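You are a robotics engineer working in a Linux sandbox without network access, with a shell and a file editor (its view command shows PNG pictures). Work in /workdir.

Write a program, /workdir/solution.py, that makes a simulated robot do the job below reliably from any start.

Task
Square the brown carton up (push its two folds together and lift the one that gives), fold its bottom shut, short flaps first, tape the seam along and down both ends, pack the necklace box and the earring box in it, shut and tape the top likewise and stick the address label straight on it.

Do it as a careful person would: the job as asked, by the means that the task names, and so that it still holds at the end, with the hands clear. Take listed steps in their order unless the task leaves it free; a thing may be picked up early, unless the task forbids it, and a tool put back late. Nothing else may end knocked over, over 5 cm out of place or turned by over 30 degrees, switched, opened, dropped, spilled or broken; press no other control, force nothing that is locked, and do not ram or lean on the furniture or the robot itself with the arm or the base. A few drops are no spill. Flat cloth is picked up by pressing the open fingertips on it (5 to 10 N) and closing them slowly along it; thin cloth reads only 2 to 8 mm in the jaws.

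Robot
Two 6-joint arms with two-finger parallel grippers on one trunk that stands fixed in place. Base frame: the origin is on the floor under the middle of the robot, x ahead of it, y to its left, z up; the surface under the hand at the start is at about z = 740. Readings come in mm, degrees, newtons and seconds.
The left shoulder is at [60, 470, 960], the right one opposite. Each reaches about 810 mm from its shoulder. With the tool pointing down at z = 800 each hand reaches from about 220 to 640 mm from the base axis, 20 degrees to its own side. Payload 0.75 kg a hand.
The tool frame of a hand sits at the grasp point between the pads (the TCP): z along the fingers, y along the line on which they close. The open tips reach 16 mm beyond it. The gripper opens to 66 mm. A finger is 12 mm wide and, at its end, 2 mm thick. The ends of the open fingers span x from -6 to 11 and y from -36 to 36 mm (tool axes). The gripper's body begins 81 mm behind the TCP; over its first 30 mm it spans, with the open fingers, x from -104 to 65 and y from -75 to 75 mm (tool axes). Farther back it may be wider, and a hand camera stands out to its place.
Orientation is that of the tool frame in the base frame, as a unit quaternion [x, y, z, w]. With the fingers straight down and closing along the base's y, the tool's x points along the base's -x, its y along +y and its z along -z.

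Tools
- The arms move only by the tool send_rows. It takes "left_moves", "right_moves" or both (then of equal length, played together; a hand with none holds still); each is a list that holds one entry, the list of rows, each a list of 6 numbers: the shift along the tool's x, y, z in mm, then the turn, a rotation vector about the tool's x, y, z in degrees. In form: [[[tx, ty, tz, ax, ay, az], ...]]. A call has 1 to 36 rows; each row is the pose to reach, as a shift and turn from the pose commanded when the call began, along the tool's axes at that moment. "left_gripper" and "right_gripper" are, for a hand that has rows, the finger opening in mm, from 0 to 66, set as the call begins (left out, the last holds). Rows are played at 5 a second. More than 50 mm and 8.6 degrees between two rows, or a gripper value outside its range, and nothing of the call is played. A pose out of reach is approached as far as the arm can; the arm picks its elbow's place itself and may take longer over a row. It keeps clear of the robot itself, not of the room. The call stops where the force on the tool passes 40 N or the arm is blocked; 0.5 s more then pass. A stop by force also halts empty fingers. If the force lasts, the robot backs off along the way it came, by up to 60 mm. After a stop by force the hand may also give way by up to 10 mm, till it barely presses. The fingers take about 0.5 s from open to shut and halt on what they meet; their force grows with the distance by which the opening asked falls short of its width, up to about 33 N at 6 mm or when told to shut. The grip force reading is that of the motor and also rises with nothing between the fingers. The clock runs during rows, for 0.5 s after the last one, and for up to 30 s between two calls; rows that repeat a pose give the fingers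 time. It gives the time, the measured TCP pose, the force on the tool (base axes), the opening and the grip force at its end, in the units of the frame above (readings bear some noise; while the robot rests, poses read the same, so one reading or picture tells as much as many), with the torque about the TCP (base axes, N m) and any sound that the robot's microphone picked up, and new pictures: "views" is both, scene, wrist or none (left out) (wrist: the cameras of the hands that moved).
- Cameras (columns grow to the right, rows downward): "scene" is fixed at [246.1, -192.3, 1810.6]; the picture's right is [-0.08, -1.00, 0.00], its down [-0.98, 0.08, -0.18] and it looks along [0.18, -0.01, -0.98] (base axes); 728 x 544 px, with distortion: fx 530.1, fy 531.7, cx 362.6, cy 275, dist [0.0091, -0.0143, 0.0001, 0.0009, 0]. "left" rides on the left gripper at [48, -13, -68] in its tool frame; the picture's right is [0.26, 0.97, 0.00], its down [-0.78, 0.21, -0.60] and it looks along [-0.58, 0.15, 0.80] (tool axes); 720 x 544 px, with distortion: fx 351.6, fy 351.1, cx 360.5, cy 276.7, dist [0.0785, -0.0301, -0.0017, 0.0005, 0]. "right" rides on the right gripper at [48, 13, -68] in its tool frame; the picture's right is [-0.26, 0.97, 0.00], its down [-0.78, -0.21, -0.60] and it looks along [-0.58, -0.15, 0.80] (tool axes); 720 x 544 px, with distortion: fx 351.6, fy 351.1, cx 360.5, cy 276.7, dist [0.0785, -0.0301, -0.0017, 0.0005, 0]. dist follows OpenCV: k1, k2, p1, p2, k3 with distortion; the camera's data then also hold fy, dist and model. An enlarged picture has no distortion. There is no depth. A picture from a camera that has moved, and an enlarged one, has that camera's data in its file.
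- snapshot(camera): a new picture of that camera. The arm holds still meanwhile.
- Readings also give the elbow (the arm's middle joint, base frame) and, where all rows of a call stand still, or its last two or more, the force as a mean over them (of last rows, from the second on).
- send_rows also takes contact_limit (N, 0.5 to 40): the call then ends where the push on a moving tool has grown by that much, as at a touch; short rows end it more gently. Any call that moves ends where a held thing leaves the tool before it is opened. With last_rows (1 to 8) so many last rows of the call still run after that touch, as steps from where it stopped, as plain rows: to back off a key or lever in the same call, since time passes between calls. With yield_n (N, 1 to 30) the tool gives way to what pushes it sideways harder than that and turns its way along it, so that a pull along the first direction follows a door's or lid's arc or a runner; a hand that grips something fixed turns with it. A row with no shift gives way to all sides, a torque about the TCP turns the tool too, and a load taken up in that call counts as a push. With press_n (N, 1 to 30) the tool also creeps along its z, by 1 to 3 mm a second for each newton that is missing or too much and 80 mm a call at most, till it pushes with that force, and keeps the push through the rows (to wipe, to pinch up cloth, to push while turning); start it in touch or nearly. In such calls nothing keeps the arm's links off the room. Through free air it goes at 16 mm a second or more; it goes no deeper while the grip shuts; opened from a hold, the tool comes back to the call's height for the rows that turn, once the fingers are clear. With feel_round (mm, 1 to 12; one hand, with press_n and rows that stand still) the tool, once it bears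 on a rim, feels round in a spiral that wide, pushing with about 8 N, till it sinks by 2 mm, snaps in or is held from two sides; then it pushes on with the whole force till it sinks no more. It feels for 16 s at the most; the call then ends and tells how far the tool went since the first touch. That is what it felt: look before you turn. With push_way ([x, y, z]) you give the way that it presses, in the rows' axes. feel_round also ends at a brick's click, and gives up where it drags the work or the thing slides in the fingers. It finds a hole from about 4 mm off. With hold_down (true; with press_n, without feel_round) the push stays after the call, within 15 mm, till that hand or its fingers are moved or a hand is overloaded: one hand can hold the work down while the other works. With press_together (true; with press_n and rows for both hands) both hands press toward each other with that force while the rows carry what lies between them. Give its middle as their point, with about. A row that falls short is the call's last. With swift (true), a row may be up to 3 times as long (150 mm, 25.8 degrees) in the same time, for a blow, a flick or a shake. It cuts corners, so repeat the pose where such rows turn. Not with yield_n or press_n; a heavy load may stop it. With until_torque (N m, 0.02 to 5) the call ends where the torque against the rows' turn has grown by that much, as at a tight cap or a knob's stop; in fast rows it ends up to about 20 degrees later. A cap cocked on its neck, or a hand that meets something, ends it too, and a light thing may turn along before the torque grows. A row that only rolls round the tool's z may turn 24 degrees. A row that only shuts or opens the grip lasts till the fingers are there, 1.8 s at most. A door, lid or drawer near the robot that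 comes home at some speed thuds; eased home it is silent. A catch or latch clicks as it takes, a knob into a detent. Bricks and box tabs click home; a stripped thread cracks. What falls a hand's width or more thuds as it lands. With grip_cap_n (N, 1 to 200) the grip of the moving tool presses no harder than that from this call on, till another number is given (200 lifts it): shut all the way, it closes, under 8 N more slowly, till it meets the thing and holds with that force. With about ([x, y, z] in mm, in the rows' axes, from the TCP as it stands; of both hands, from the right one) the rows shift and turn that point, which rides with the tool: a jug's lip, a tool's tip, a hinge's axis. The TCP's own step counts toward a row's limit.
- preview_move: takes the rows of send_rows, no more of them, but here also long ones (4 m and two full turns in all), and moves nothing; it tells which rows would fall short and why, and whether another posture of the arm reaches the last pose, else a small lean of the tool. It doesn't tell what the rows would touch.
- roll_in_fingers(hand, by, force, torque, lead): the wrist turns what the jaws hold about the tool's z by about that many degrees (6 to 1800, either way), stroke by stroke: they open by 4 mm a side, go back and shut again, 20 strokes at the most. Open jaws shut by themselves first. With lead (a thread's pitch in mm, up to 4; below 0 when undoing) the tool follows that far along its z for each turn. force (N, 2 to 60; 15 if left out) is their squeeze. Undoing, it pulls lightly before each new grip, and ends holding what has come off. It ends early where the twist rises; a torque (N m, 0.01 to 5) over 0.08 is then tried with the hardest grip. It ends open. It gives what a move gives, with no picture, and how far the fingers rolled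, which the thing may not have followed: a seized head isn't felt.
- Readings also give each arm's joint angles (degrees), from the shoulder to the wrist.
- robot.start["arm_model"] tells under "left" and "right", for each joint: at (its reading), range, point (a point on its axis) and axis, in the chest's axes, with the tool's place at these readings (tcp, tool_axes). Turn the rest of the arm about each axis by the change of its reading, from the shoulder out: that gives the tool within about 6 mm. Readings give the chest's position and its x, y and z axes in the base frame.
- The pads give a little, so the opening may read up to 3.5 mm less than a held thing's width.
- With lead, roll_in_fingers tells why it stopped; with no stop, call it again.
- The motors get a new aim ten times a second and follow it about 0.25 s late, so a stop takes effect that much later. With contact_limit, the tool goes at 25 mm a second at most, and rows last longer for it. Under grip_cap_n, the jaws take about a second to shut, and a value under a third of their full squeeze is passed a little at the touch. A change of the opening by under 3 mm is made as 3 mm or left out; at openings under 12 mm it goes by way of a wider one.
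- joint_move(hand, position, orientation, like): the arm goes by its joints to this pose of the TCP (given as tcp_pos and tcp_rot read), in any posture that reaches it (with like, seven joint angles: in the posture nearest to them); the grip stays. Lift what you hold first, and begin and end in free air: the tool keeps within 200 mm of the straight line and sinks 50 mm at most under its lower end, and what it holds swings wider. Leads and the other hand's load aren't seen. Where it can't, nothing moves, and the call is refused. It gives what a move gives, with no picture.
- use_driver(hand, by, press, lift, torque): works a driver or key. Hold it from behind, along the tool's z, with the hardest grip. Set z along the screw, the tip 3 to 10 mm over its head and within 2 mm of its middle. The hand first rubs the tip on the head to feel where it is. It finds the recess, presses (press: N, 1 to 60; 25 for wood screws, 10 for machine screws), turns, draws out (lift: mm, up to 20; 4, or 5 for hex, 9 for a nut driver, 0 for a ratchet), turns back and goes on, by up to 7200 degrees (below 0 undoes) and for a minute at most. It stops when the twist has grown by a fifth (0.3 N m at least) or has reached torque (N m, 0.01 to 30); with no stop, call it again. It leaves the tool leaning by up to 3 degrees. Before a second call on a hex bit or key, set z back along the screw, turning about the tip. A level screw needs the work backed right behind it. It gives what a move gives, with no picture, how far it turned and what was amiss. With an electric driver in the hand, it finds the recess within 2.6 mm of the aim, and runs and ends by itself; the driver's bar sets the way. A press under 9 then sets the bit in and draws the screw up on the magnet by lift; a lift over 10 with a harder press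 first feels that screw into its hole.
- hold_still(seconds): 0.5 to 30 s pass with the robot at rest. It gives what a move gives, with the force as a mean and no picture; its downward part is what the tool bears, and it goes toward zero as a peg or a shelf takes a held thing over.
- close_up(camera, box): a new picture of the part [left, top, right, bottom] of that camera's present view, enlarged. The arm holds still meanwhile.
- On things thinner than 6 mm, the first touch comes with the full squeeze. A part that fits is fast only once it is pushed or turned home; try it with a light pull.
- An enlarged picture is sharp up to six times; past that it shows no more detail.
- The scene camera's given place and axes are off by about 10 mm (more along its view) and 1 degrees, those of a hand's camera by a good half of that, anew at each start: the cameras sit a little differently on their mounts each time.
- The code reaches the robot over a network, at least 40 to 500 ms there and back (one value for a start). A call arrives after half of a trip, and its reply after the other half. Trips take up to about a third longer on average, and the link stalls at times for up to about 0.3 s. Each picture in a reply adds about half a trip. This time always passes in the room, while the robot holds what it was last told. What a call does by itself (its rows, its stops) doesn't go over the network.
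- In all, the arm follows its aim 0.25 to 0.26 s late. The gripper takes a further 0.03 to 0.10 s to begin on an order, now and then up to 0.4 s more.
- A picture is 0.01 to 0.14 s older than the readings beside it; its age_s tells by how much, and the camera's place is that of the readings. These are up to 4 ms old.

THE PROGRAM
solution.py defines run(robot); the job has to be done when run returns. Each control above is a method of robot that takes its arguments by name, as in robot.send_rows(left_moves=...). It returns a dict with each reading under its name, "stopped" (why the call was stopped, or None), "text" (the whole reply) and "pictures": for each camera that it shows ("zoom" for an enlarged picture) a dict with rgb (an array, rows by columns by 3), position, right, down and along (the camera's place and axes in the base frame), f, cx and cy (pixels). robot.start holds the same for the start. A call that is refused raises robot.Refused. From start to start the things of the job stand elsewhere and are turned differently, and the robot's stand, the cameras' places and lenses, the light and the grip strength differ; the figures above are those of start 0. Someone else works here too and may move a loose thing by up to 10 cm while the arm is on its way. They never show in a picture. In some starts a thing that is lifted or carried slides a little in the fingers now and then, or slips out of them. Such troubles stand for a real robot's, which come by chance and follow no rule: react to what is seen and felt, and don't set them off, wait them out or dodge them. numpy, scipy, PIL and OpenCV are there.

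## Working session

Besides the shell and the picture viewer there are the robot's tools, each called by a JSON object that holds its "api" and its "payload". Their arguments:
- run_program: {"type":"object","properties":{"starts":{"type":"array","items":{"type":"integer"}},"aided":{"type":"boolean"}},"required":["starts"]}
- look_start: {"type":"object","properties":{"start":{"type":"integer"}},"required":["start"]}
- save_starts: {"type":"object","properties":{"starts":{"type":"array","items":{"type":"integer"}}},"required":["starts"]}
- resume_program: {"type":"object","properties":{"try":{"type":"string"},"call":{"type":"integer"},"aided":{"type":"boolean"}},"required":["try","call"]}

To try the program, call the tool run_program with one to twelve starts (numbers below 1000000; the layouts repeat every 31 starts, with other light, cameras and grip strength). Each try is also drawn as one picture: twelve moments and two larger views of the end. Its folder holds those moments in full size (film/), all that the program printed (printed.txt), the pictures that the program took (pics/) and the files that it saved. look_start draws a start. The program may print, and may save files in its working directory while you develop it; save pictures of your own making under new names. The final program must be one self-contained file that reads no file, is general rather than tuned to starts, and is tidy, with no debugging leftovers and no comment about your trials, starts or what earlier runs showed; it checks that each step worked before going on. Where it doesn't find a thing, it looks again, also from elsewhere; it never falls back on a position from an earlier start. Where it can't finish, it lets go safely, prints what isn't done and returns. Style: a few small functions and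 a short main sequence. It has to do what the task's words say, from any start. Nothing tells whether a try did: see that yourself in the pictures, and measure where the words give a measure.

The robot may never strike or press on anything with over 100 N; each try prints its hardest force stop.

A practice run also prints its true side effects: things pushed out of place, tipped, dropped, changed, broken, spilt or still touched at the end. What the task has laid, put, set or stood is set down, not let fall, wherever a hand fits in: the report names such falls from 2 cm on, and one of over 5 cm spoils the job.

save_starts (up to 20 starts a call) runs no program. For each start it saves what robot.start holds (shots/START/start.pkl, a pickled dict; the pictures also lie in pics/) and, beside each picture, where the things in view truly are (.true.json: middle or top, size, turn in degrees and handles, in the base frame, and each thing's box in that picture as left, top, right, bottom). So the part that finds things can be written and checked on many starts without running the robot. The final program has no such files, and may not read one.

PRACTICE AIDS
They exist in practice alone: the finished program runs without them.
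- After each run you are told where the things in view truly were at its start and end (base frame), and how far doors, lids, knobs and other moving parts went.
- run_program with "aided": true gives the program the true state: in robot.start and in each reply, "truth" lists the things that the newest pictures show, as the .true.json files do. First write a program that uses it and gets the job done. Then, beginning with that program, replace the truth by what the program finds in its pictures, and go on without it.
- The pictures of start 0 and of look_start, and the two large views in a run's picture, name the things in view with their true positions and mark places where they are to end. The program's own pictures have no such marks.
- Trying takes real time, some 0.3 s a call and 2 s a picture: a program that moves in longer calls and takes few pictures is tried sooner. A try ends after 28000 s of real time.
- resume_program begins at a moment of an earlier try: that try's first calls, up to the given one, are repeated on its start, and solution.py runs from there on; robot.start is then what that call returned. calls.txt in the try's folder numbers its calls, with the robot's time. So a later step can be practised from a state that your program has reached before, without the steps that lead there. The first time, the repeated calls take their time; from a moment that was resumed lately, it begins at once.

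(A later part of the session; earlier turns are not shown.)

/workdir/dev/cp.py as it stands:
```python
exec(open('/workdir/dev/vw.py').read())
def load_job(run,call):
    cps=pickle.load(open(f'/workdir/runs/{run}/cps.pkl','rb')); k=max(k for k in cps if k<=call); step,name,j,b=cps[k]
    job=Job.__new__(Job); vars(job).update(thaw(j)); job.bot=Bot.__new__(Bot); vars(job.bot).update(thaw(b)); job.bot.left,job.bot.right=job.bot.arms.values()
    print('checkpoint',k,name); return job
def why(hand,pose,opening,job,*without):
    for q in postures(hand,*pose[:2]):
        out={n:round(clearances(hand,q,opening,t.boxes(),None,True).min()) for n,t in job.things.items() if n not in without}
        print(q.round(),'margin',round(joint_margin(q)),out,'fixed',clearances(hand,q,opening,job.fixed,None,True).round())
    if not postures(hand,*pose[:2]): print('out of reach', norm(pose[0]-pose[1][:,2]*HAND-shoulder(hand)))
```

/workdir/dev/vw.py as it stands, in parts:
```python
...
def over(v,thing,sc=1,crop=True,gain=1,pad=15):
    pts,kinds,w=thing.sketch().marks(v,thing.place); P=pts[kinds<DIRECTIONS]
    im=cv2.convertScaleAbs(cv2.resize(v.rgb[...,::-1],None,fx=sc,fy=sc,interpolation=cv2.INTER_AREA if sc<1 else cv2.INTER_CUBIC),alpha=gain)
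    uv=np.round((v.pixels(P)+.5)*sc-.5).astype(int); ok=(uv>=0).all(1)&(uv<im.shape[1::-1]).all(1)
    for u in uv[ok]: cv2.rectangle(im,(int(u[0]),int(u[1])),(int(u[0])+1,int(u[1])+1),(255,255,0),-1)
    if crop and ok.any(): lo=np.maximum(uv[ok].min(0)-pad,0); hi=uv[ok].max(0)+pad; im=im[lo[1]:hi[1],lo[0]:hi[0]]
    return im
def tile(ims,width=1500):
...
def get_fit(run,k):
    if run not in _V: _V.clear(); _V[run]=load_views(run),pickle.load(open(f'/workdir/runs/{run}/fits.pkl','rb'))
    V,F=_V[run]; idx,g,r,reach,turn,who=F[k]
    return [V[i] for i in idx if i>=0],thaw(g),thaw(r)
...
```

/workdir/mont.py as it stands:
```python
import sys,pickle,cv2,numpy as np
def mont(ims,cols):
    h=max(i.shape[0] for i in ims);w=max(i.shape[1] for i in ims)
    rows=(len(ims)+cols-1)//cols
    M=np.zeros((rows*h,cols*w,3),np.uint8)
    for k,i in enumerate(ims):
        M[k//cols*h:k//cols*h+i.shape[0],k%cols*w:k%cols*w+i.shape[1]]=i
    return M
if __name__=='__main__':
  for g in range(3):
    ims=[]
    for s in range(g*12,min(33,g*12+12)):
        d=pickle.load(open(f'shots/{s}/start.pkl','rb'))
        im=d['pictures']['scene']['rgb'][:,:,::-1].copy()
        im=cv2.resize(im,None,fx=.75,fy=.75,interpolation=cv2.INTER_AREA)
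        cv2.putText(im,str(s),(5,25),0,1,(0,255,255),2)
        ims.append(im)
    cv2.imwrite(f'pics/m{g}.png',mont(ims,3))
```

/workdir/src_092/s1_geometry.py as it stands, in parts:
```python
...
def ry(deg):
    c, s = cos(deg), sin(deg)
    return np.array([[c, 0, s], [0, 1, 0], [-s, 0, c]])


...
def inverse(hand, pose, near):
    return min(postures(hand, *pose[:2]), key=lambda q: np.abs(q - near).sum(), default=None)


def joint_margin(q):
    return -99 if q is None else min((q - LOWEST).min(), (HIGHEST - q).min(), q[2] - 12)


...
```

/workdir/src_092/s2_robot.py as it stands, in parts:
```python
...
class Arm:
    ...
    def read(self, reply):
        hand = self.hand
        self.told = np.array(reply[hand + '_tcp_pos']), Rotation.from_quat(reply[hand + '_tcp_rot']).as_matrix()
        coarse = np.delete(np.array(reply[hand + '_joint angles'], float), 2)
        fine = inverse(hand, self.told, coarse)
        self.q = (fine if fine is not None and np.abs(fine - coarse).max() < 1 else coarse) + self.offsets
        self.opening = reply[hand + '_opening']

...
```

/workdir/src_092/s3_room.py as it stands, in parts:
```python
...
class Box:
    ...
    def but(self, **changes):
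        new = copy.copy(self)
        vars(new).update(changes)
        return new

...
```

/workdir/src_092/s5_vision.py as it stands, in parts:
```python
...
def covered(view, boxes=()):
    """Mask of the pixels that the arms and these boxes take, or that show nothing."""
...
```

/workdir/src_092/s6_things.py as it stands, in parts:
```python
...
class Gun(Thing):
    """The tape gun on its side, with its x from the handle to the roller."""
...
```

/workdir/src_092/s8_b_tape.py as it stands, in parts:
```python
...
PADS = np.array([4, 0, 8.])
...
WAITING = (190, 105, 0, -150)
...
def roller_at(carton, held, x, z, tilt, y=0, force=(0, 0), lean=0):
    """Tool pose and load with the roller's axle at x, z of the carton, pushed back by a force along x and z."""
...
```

View /workdir/pics/a.png

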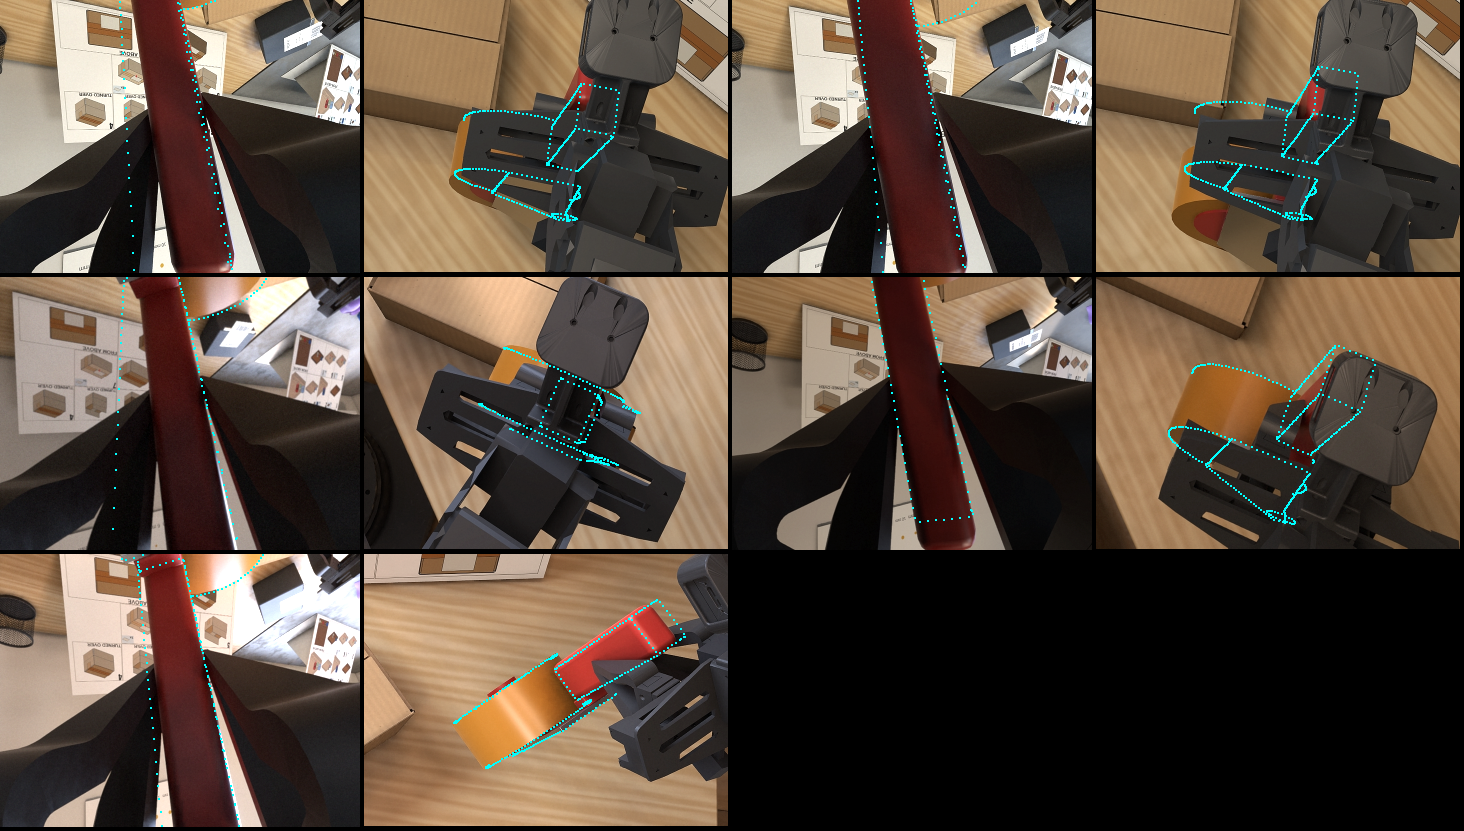

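```bash
cd /workdir; W=190 ./lg 092_start15 800 870 | grep -v "plan "; W=190 ./lg 092_start3 425 470 | grep -v "plan "; for s in 8 9; do grep -B3 "has moved" runs/092_start$s/log.txt | cut -c1-150; done; grep -h "press_label\|PRESS" runs/092*/log.txt | grep "label  \[" | cut -c1-120; sed -n '/^class Label/,/^class Feeder/p' src/s6_things.py
```

```text
806 label at [413.8 -18.5 872.7] -52 view 319 ([412,-17,867],-141,31,[845,889])
813 label at [415.6 -16.5 851.6] -51 view 322 ([415,-18,856],-141,14,[844,868])
819 label at [415.4 -17.7 842.8] -51 view 325 ([416,-20,852],-141,0,[845,859])
826 PRESS_LABEL
838 F97 l<press_label [383 -48 -51] q0.55 s1.9 rls err [-1.8 -4.4 0.2] yaw -0 shear 91.5/None flaps [90,86,90,92]/[-,-,-,-]
841 F98 press_label<stick_label label [409 -30 -48] q-0.04 s0 rls err [-3.7 -9.7 2.7]
841 TROUBLE Lost('the label is not seen') ['stick_label:2255','press_label:2165','_logged_measure:2417','measure:1251']
844 views 332 {'brown carton': ([443,6,792],-51,90)}
844 RECOVER
850 F99 find<recover [383 -48 -51] q0.59 s1.8 rls err [-1.3 -4.9 0.2] yaw -0.2 shear 91.5/None flaps [86,89,95,65]/[-,-,-,-]
852 F100 find<recover tape g [476 -456 -4] q0.78 s1.9 ls no truth
852 PRESS_LABEL
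864 F101 l<press_label [383 -48 -51] q0.59 s1.8 rls err [-1.8 -4.4 0.2] yaw -0 shear 91.5/None flaps [86,86,95,65]/[-,-,-,-]
867 F102 press_label<stick_label label [419 -14 -51] q0.89 s0.1 rls err [5.8 5.7 -0 ]
867 TROUBLE Lost('the label is not seen') ['stick_label:2255','press_label:2165','_logged_measure:2417','measure:1251']
870 views 346 {'brown carton': ([443,6,792],-51,90)}
870 RECOVER
430 roll (-88,64.25) rips 0 e [1.6 -6.4 11.4] op 21.8
431 roll (-88,64.25) rips 1 e [-0.5 -4.5 2.1] op 21.8
432 roll (30,64.25) rips 3 e [-1 -5.8 2.8] op 21.8
434 PUT_GUN_DOWN
442 F51 l<release_gun tape g [486 -671 -2] q0.00 s0 l no truth
442 TROUBLE Lost('the tape gun is not seen') ['shut_and_tape:2219','put_gun_down:1913','release_gun:1869','leave:1325','_logged_measure:2417','measure:1251']
445 views 168 {'brown carton': ([338,-123,866],-48,90),'necklace box': ([450,212,755],-135,0),'earring box': ([337,200,757],-150,0)}
445 RECOVER
450 F52 find<recover [396 -74 -49] q0.51 s2.9 rls err [-0.2 -1.3 -0.5] yaw -1.2 flaps [90,92,90,92]/[97,-,-,90]
451 F53 find<recover tape g [489 -657 -5] q0.19 s0 l no truth
455 F55 search<find tape g [490 -682 122] q0.11 s0 l no truth
460 F57 search<find tape g [498 -663 2] q0.62 s1 rl err [-5.7 -0.7 1.4]
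461 F58 find<find_item earrin [338 203 -60] q0.74 s1 s err [1.3 3.2 0 ]
461 packed earring box False (array([-245.9,134.7,-108.5]),-11,0)
462 F59 find<find_item neckla [450 215 -45] q0.97 s1 s err [0.3 3.4 0 ]
462 packed necklace box False (array([-181.1,228 ,-110.5]),4,0)
462 BARE_ENDS
468 taped [48 0 52.2] True view 188
468 taped [108.5 0 28 ] True view 188
470 taped [-48 0 52.2] True view 189
470 taped [-108.5 0 28 ] True view 189
470 == 4 turn the over
470 SLIDE_SHUT
104 267s     plan pick_item l 20 (0,16)
108 276s   F15 engage<pick_item neckla [290.  44.  85.] q0.87 s1.4 rls err [-2.9 -0.1  0.4]
115 285s   F16 pick_item<clear_the_way neckla [289.  36.  85.] q0.71 s1.1 rls err [-3.7 -7.8  0.1]
115 285s TROUBLE Lost('the necklace box has moved') ['room_and_flip:2500', 'make_room:2191', 'clear_the_way:1476', 'pick_item:1427']
414 1163s     plan pick_item l 15 (0,16)
418 1176s   F51 engage<pick_item neckla [385. 227.  43.] q0.92 s0.6 rls err [2.5 3.8 0.4]
423 1182s   F52 pick_item<pack_item neckla [379. 223.  43.] q0.89 s0.6 rls err [-3.2 -0.   0.4]
423 1182s TROUBLE Lost('the necklace box has moved') ['pack_boxes:2236', 'pack_item:1483', 'pick_item:1427']
--
446 1200s     plan pick_item l 17 (0,16)
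450 1232s   F57 engage<pick_item neckla [385. 227.  43.] q0.90 s0.7 rls err [2.5 4.1 0.4]
455 1239s   F58 pick_item<pack_item neckla [379. 223.  43.] q0.89 s0.6 rls err [-2.8  0.3  0.4]
455 1239s TROUBLE Lost('the necklace box has moved') ['pack_boxes:2236', 'pack_item:1483', 'pick_item:1427']
class Label(Thing):
    name = 'label'

    def __init__(self, centre, R):
        super().__init__(centre, R, (90, 60, 0))

    def parts(self):
        return [span(-self.half, self.half)]

    def look(self):
        return Sketch([], rectangle(-45, 45, -30, 30, 0), [(area(-42, 42, -27, 27, 0), 'white', .5)], 4)


class Feeder(Thing):
```

```bash
cd /workdir; grep -h "press_label<" runs/09[012]*/log.txt | cut -c1-120; cat > /tmp/c.py <<'E'
exec(open('/workdir/dev/vw.py').read())
ims=[]
for run,k in (('092_start15',98),('092_start15',102),('092_start9',51),('092_start9',52)):
    vs,g,r=get_fit(run,k)
    for v in vs:
        im=over(v,r,.42,crop=False,gain=1.2); m=cv2.resize(covered(v).astype(np.uint8),im.shape[1::-1])>0; im[m,2]=np.minimum(im[m,2].astype(int)+50,255); ims.append(im)
tile(ims,1500)
E
python3 /tmp/c.py
```

```text
663 1650s   F81 press_label<stick_label label [462.  -9. -55.] q0.99 s3.0 rls err [3.6 5.6 0.4]
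625 1508s   F75 press_label<stick_label label [438.  -5. -52.] q0.85 s3.0 rls err [-2.7 -1.6  0.1] tilt 1
618 1548s   F75 press_label<stick_label label [437.  -6. -53.] q0.93 s3.0 rls err [ 3.1 -1.5 -1. ]
841 2273s   F98 press_label<stick_label label [409. -30. -48.] q-0.04 s0.0 rls err [-3.7 -9.7  2.7]
867 2335s   F102 press_label<stick_label label [419. -14. -51.] q0.89 s0.1 rls err [ 5.8  5.7 -0. ]
893 2398s   F106 press_label<stick_label label [409. -29. -60.] q0.14 s0.0 rls err [-4.1 -9.3 -9.1]
918 2460s   F110 press_label<stick_label label [420. -14. -51.] q0.71 s0.2 rls err [ 7.   5.7 -0. ]
943 2521s   F114 press_label<stick_label label [417. -12. -51.] q0.89 s0.2 rls err [ 4.3  8.4 -0.1]
790 2062s   F98 press_label<stick_label label [429.   1. -49.] q0.77 s3.0 rls err [-3.9  0.8  0.4]
653 1589s   F76 press_label<stick_label label [438.   1. -52.] q0.91 s3.0 rls err [ 3.7 -1.7 -0.7]
1256 2951s   F146 press_label<stick_label label [418.  -2. -46.] q0.86 s3.0 rls err [ 0.6  1.4 -0.1]
845 2042s   F94 press_label<stick_label label [418. -17. -51.] q0.77 s3.0 rls err [-2.6 -0.4  0.7]
714 2010s   F84 press_label<stick_label label [421.  -6. -49.] q0.92 s3.0 rls err [-1.3  5.8  1.1]
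876 2278s   F101 press_label<stick_label label [420. -12. -50.] q0.95 s3.0 rls err [-2.5 -0.7 -0.9]
717 1919s   F86 press_label<stick_label label [405. -19. -52.] q0.83 s3.0 rls err [-3.7  0.5 -0.2]
741 1941s   F91 press_label<stick_label label [419.  -6. -50.] q0.80 s3.0 rls err [-0.9  2.3  0.7]
```

View /workdir/pics/a.png

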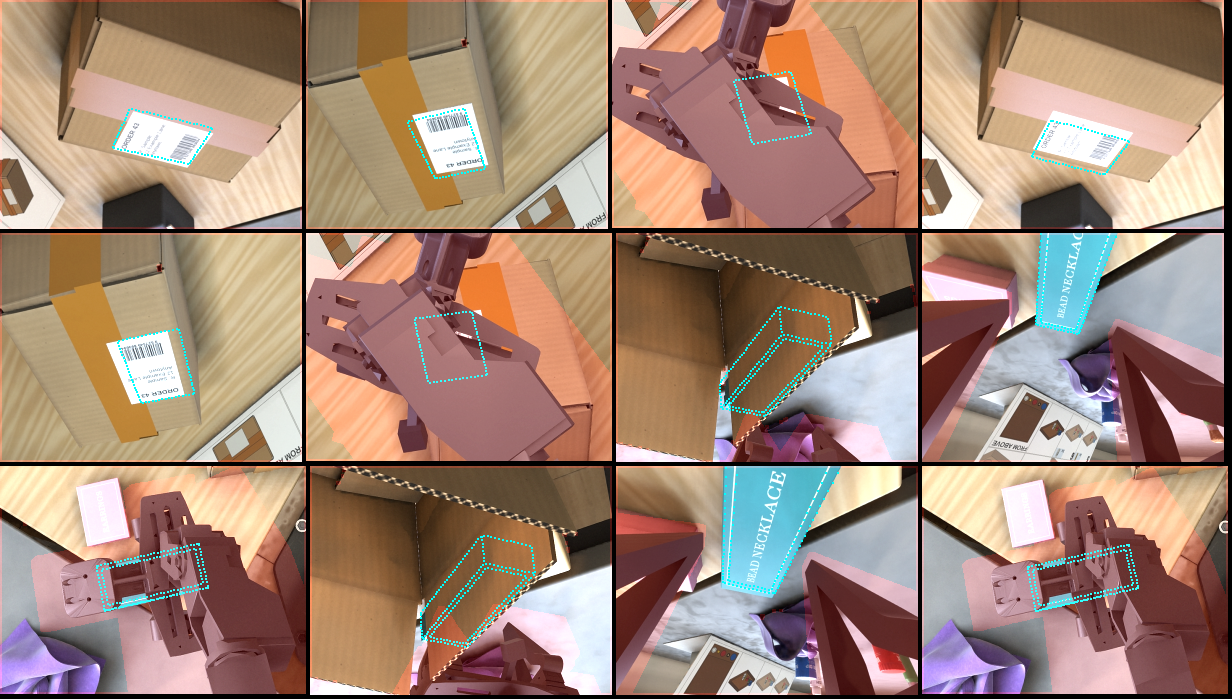

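```bash
cd /workdir; cat > /tmp/c.py <<'E'
exec(open('/workdir/dev/cp.py').read())
for run,call in (('092_start11',240),('092_start15',560),('092_start27',230)):
    job=load_job(run,call); c=job.carton; print(c.place)
    for phi,sl in ((32,0),(32,12),(37,0)):
        held=Gun().but(centre=PADS + ry(phi-90) @ [85+sl, 18, 0], R=ry(phi-90))
        print(phi,sl)
        for st in ((15,64,25,0,(0,10)),(100,64,28,0,(0,10)),(124,67,42),(120,42,50,0,(10,0)),(120,0,50,0,(10,0)),(140,45,46),(-155,70,0,-60),(-150,5,0),(-120,53,2,0,(-10,0)),(-135,100,8),(-88,100,10),(-88,64,10,0,(0,10)),(70,120,45,-150),WAITING):
            o=[]
            for lean in (0,3,6,9):
                p=roller_at(c,held,*st,lean=lean); q=inverse('right',p,np.array([20,40,60,30,80,0]))
                o.append('--' if q is None else f'{q[2]:.0f}/{joint_margin(q):.0f}')
            if phi==32 and sl==0 or st[0] in(120,-120): print('  ',st[:3],o, None if q is None else q.round())
E
python3 /tmp/c.py
```

```text
checkpoint 231 drag_gun
[412.3 -78.8 -48.6]
32 0
   (15, 64, 25) ['60/48', '68/54', '75/59', '81/64'] [ 27.   2.  81.  33.  62. -16.]
   (100, 64, 28) ['48/36', '57/45', '65/50', '72/53'] [ 13.  10.  72.  41.  73. -27.]
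   (124, 67, 42) ['30/18', '42/30', '51/36', '59/38'] [  1.  26.  59.  58.  88. -29.]
   (120, 42, 50) ['36/24', '45/29', '52/33', '58/34'] [ -2.  35.  58.  66.  92. -32.]
   (120, 0, 50) ['46/26', '53/29', '59/32', '64/34'] [ -2.  36.  64.  66.  89. -38.]
   (140, 45, 46) ['26/14', '40/28', '48/34', '55/36'] [ -2.  33.  55.  61.  90. -32.]
   (-155, 70, 0) ['48/36', '57/45', '65/51', '71/55'] [ 81.   6.  71. -26.  71.  41.]
   (-150, 5, 0) ['48/36', '58/46', '66/53', '74/57'] [ 75.  13.  74. -25.  60.  40.]
   (-120, 53, 2) ['36/24', '49/37', '58/46', '67/55'] [ 72.  12.  67. -24.  68.  33.]
   (-135, 100, 8) ['--', '38/26', '51/39', '60/48'] [ 67.  10.  60. -10.  69.  27.]
   (-88, 100, 10) ['35/23', '48/36', '59/47', '67/55'] [58.  5. 67. -2. 66. 19.]
   (-88, 64, 10) ['51/39', '61/49', '69/57', '76/64'] [58.  3. 76. -3. 59. 20.]
   (70, 120, 45) ['78/27', '82/28', '86/29', '89/29'] [-10.  -1.  89.  61.  97. -36.]
   (190, 105, 0) ['79/45', '84/48', '89/52', '94/55'] [ 15. -22.  94.  18.  71. -26.]
32 12
   (120, 42, 50) ['26/14', '39/27', '47/31', '54/32'] [ -3.  36.  54.  67.  94. -30.]
   (120, 0, 50) ['41/24', '49/28', '55/31', '61/33'] [ -3.  37.  61.  66.  91. -37.]
   (-120, 53, 2) ['28/16', '44/32', '55/43', '64/52'] [ 72.  12.  64. -24.  70.  32.]
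37 0
   (120, 42, 50) ['48/31', '55/34', '61/37', '66/39'] [ -3.  31.  66.  69.  86. -36.]
   (120, 0, 50) ['56/31', '62/34', '66/36', '71/37'] [ -3.  33.  71.  70.  84. -42.]
   (-120, 53, 2) ['48/36', '58/46', '66/54', '73/61'] [ 73.   9.  73. -28.  61.  37.]
checkpoint 552 hold_flaps
[406.2 -34.  -54. ]
32 0
   (15, 64, 25) ['76/56', '83/60', '89/64', '95/67'] [ 36.   3.  95.  29.  43. -10.]
   (100, 64, 28) ['73/53', '80/57', '86/61', '92/64'] [ 20.   6.  92.  42.  53. -28.]
   (124, 67, 42) ['68/44', '74/47', '80/49', '85/51'] [  5.  19.  85.  61.  70. -40.]
   (120, 42, 50) ['70/36', '75/38', '79/40', '83/42'] [  1.  28.  83.  70.  76. -46.]
   (120, 0, 50) ['74/34', '78/35', '82/37', '86/38'] [  1.  32.  86.  71.  74. -52.]
   (140, 45, 46) ['67/38', '73/41', '78/43', '83/45'] [  1.  25.  83.  65.  73. -45.]
   (-155, 70, 0) ['41/29', '52/40', '60/47', '67/51'] [ 83.  19.  67. -31.  67.  53.]
   (-150, 5, 0) ['35/23', '48/34', '57/38', '65/42'] [ 78.  28.  65. -31.  58.  52.]
   (-120, 53, 2) ['27/15', '43/31', '54/42', '63/46'] [ 75.  24.  63. -30.  65.  45.]
   (-135, 100, 8) ['22/10', '42/30', '53/41', '62/50'] [ 71.  19.  62. -18.  61.  40.]
   (-88, 100, 10) ['46/34', '56/44', '65/53', '73/59'] [ 64.  11.  73. -12.  55.  33.]
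   (-88, 64, 10) ['56/44', '65/51', '73/55', '80/59'] [ 64.  11.  80. -13.  49.  35.]
   (70, 120, 45) ['102/46', '106/47', '110/47', '113/48'] [ -3. -10. 113.  62.  78. -43.]
   (190, 105, 0) ['98/61', '102/65', '107/68', '112/66'] [ 33. -27. 112.   3.  54.  -4.]
32 12
   (120, 42, 50) ['67/36', '72/38', '77/40', '81/41'] [  0.  29.  81.  69.  78. -45.]
   (120, 0, 50) ['71/33', '76/35', '80/37', '84/38'] [  0.  32.  84.  71.  76. -51.]
   (-120, 53, 2) ['--', '40/28', '51/39', '61/46'] [ 75.  24.  61. -30.  67.  44.]
37 0
   (120, 42, 50) ['77/39', '81/41', '85/43', '89/44'] [  1.  26.  89.  75.  72. -50.]
   (120, 0, 50) ['80/36', '84/38', '88/39', '91/40'] [  1.  30.  91.  77.  71. -57.]
   (-120, 53, 2) ['42/30', '53/41', '61/45', '69/49'] [ 76.  21.  69. -36.  59.  50.]
checkpoint 222 hold_flaps
[390.9 -87.5 -47.5]
32 0
   (15, 64, 25) ['66/50', '73/55', '80/60', '86/64'] [ 27.  -2.  86.  34.  62. -18.]
   (100, 64, 28) ['56/41', '64/46', '71/50', '77/53'] [ 12.   7.  77.  42.  73. -29.]
   (124, 67, 42) ['42/30', '51/33', '58/36', '64/38'] [  0.  23.  64.  58.  88. -32.]
   (120, 42, 50) ['45/29', '52/31', '58/33', '63/34'] [ -3.  32.  63.  66.  92. -35.]
   (120, 0, 50) ['54/31', '60/33', '65/35', '69/36'] [ -3.  33.  69.  66.  90. -41.]
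   (140, 45, 46) ['39/27', '48/31', '55/34', '61/35'] [ -3.  29.  61.  61.  91. -35.]
   (-155, 70, 0) ['55/42', '63/47', '70/52', '76/55'] [ 84.   2.  76. -27.  71.  44.]
   (-150, 5, 0) ['57/45', '65/53', '72/57', '79/60'] [ 78.  10.  79. -26.  59.  43.]
   (-120, 53, 2) ['47/35', '57/45', '65/53', '72/59'] [ 75.   8.  72. -25.  67.  35.]
   (-135, 100, 8) ['35/23', '48/36', '58/46', '66/54'] [ 69.   5.  66. -11.  68.  28.]
   (-88, 100, 10) ['46/34', '56/44', '65/53', '72/60'] [60.  1. 72. -3. 65. 20.]
   (-88, 64, 10) ['59/47', '67/55', '75/63', '81/68'] [60. -1. 81. -3. 58. 20.]
   (70, 120, 45) ['81/26', '85/26', '88/27', '92/27'] [-12.  -3.  92.  60.  99. -38.]
   (190, 105, 0) ['82/44', '87/47', '92/50', '96/53'] [ 13. -25.  96.  20.  73. -29.]
32 12
   (120, 42, 50) ['39/27', '48/29', '54/31', '60/32'] [ -4.  33.  60.  66.  94. -33.]
   (120, 0, 50) ['49/29', '56/32', '61/34', '66/35'] [ -4.  34.  66.  66.  91. -39.]
   (-120, 53, 2) ['42/30', '53/41', '62/50', '70/57'] [ 75.   8.  70. -25.  69.  34.]
37 0
   (120, 42, 50) ['55/35', '61/37', '66/38', '71/39'] [ -4.  28.  71.  69.  87. -38.]
   (120, 0, 50) ['62/35', '67/37', '72/38', '76/40'] [ -4.  30.  76.  70.  85. -45.]
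   (-120, 53, 2) ['56/44', '64/52', '72/60', '78/65'] [ 76.   5.  78. -30.  61.  39.]
```

```bash
cd /workdir && ls && wc -l src/*
```

```text
__pycache__
dev
lg
mk
mkr
mks
mont.py
out
pics
runs
shots
show
solution.py
src
src_089
src_090
src_091
src_092
start0
summ.py
    14 src/dv_b1.py
    28 src/dv_hooks.py
   131 src/dv_run.py
    20 src/dv_survey.py
   195 src/s1_geometry.py
   199 src/s2_robot.py
   205 src/s3_room.py
   132 src/s4_calib.py
   210 src/s5_vision.py
   231 src/s6_things.py
   155 src/s7_senses.py
   498 src/s8_a_carton.py
   342 src/s8_b_tape.py
   163 src/s9_main.py
  2523 total
```

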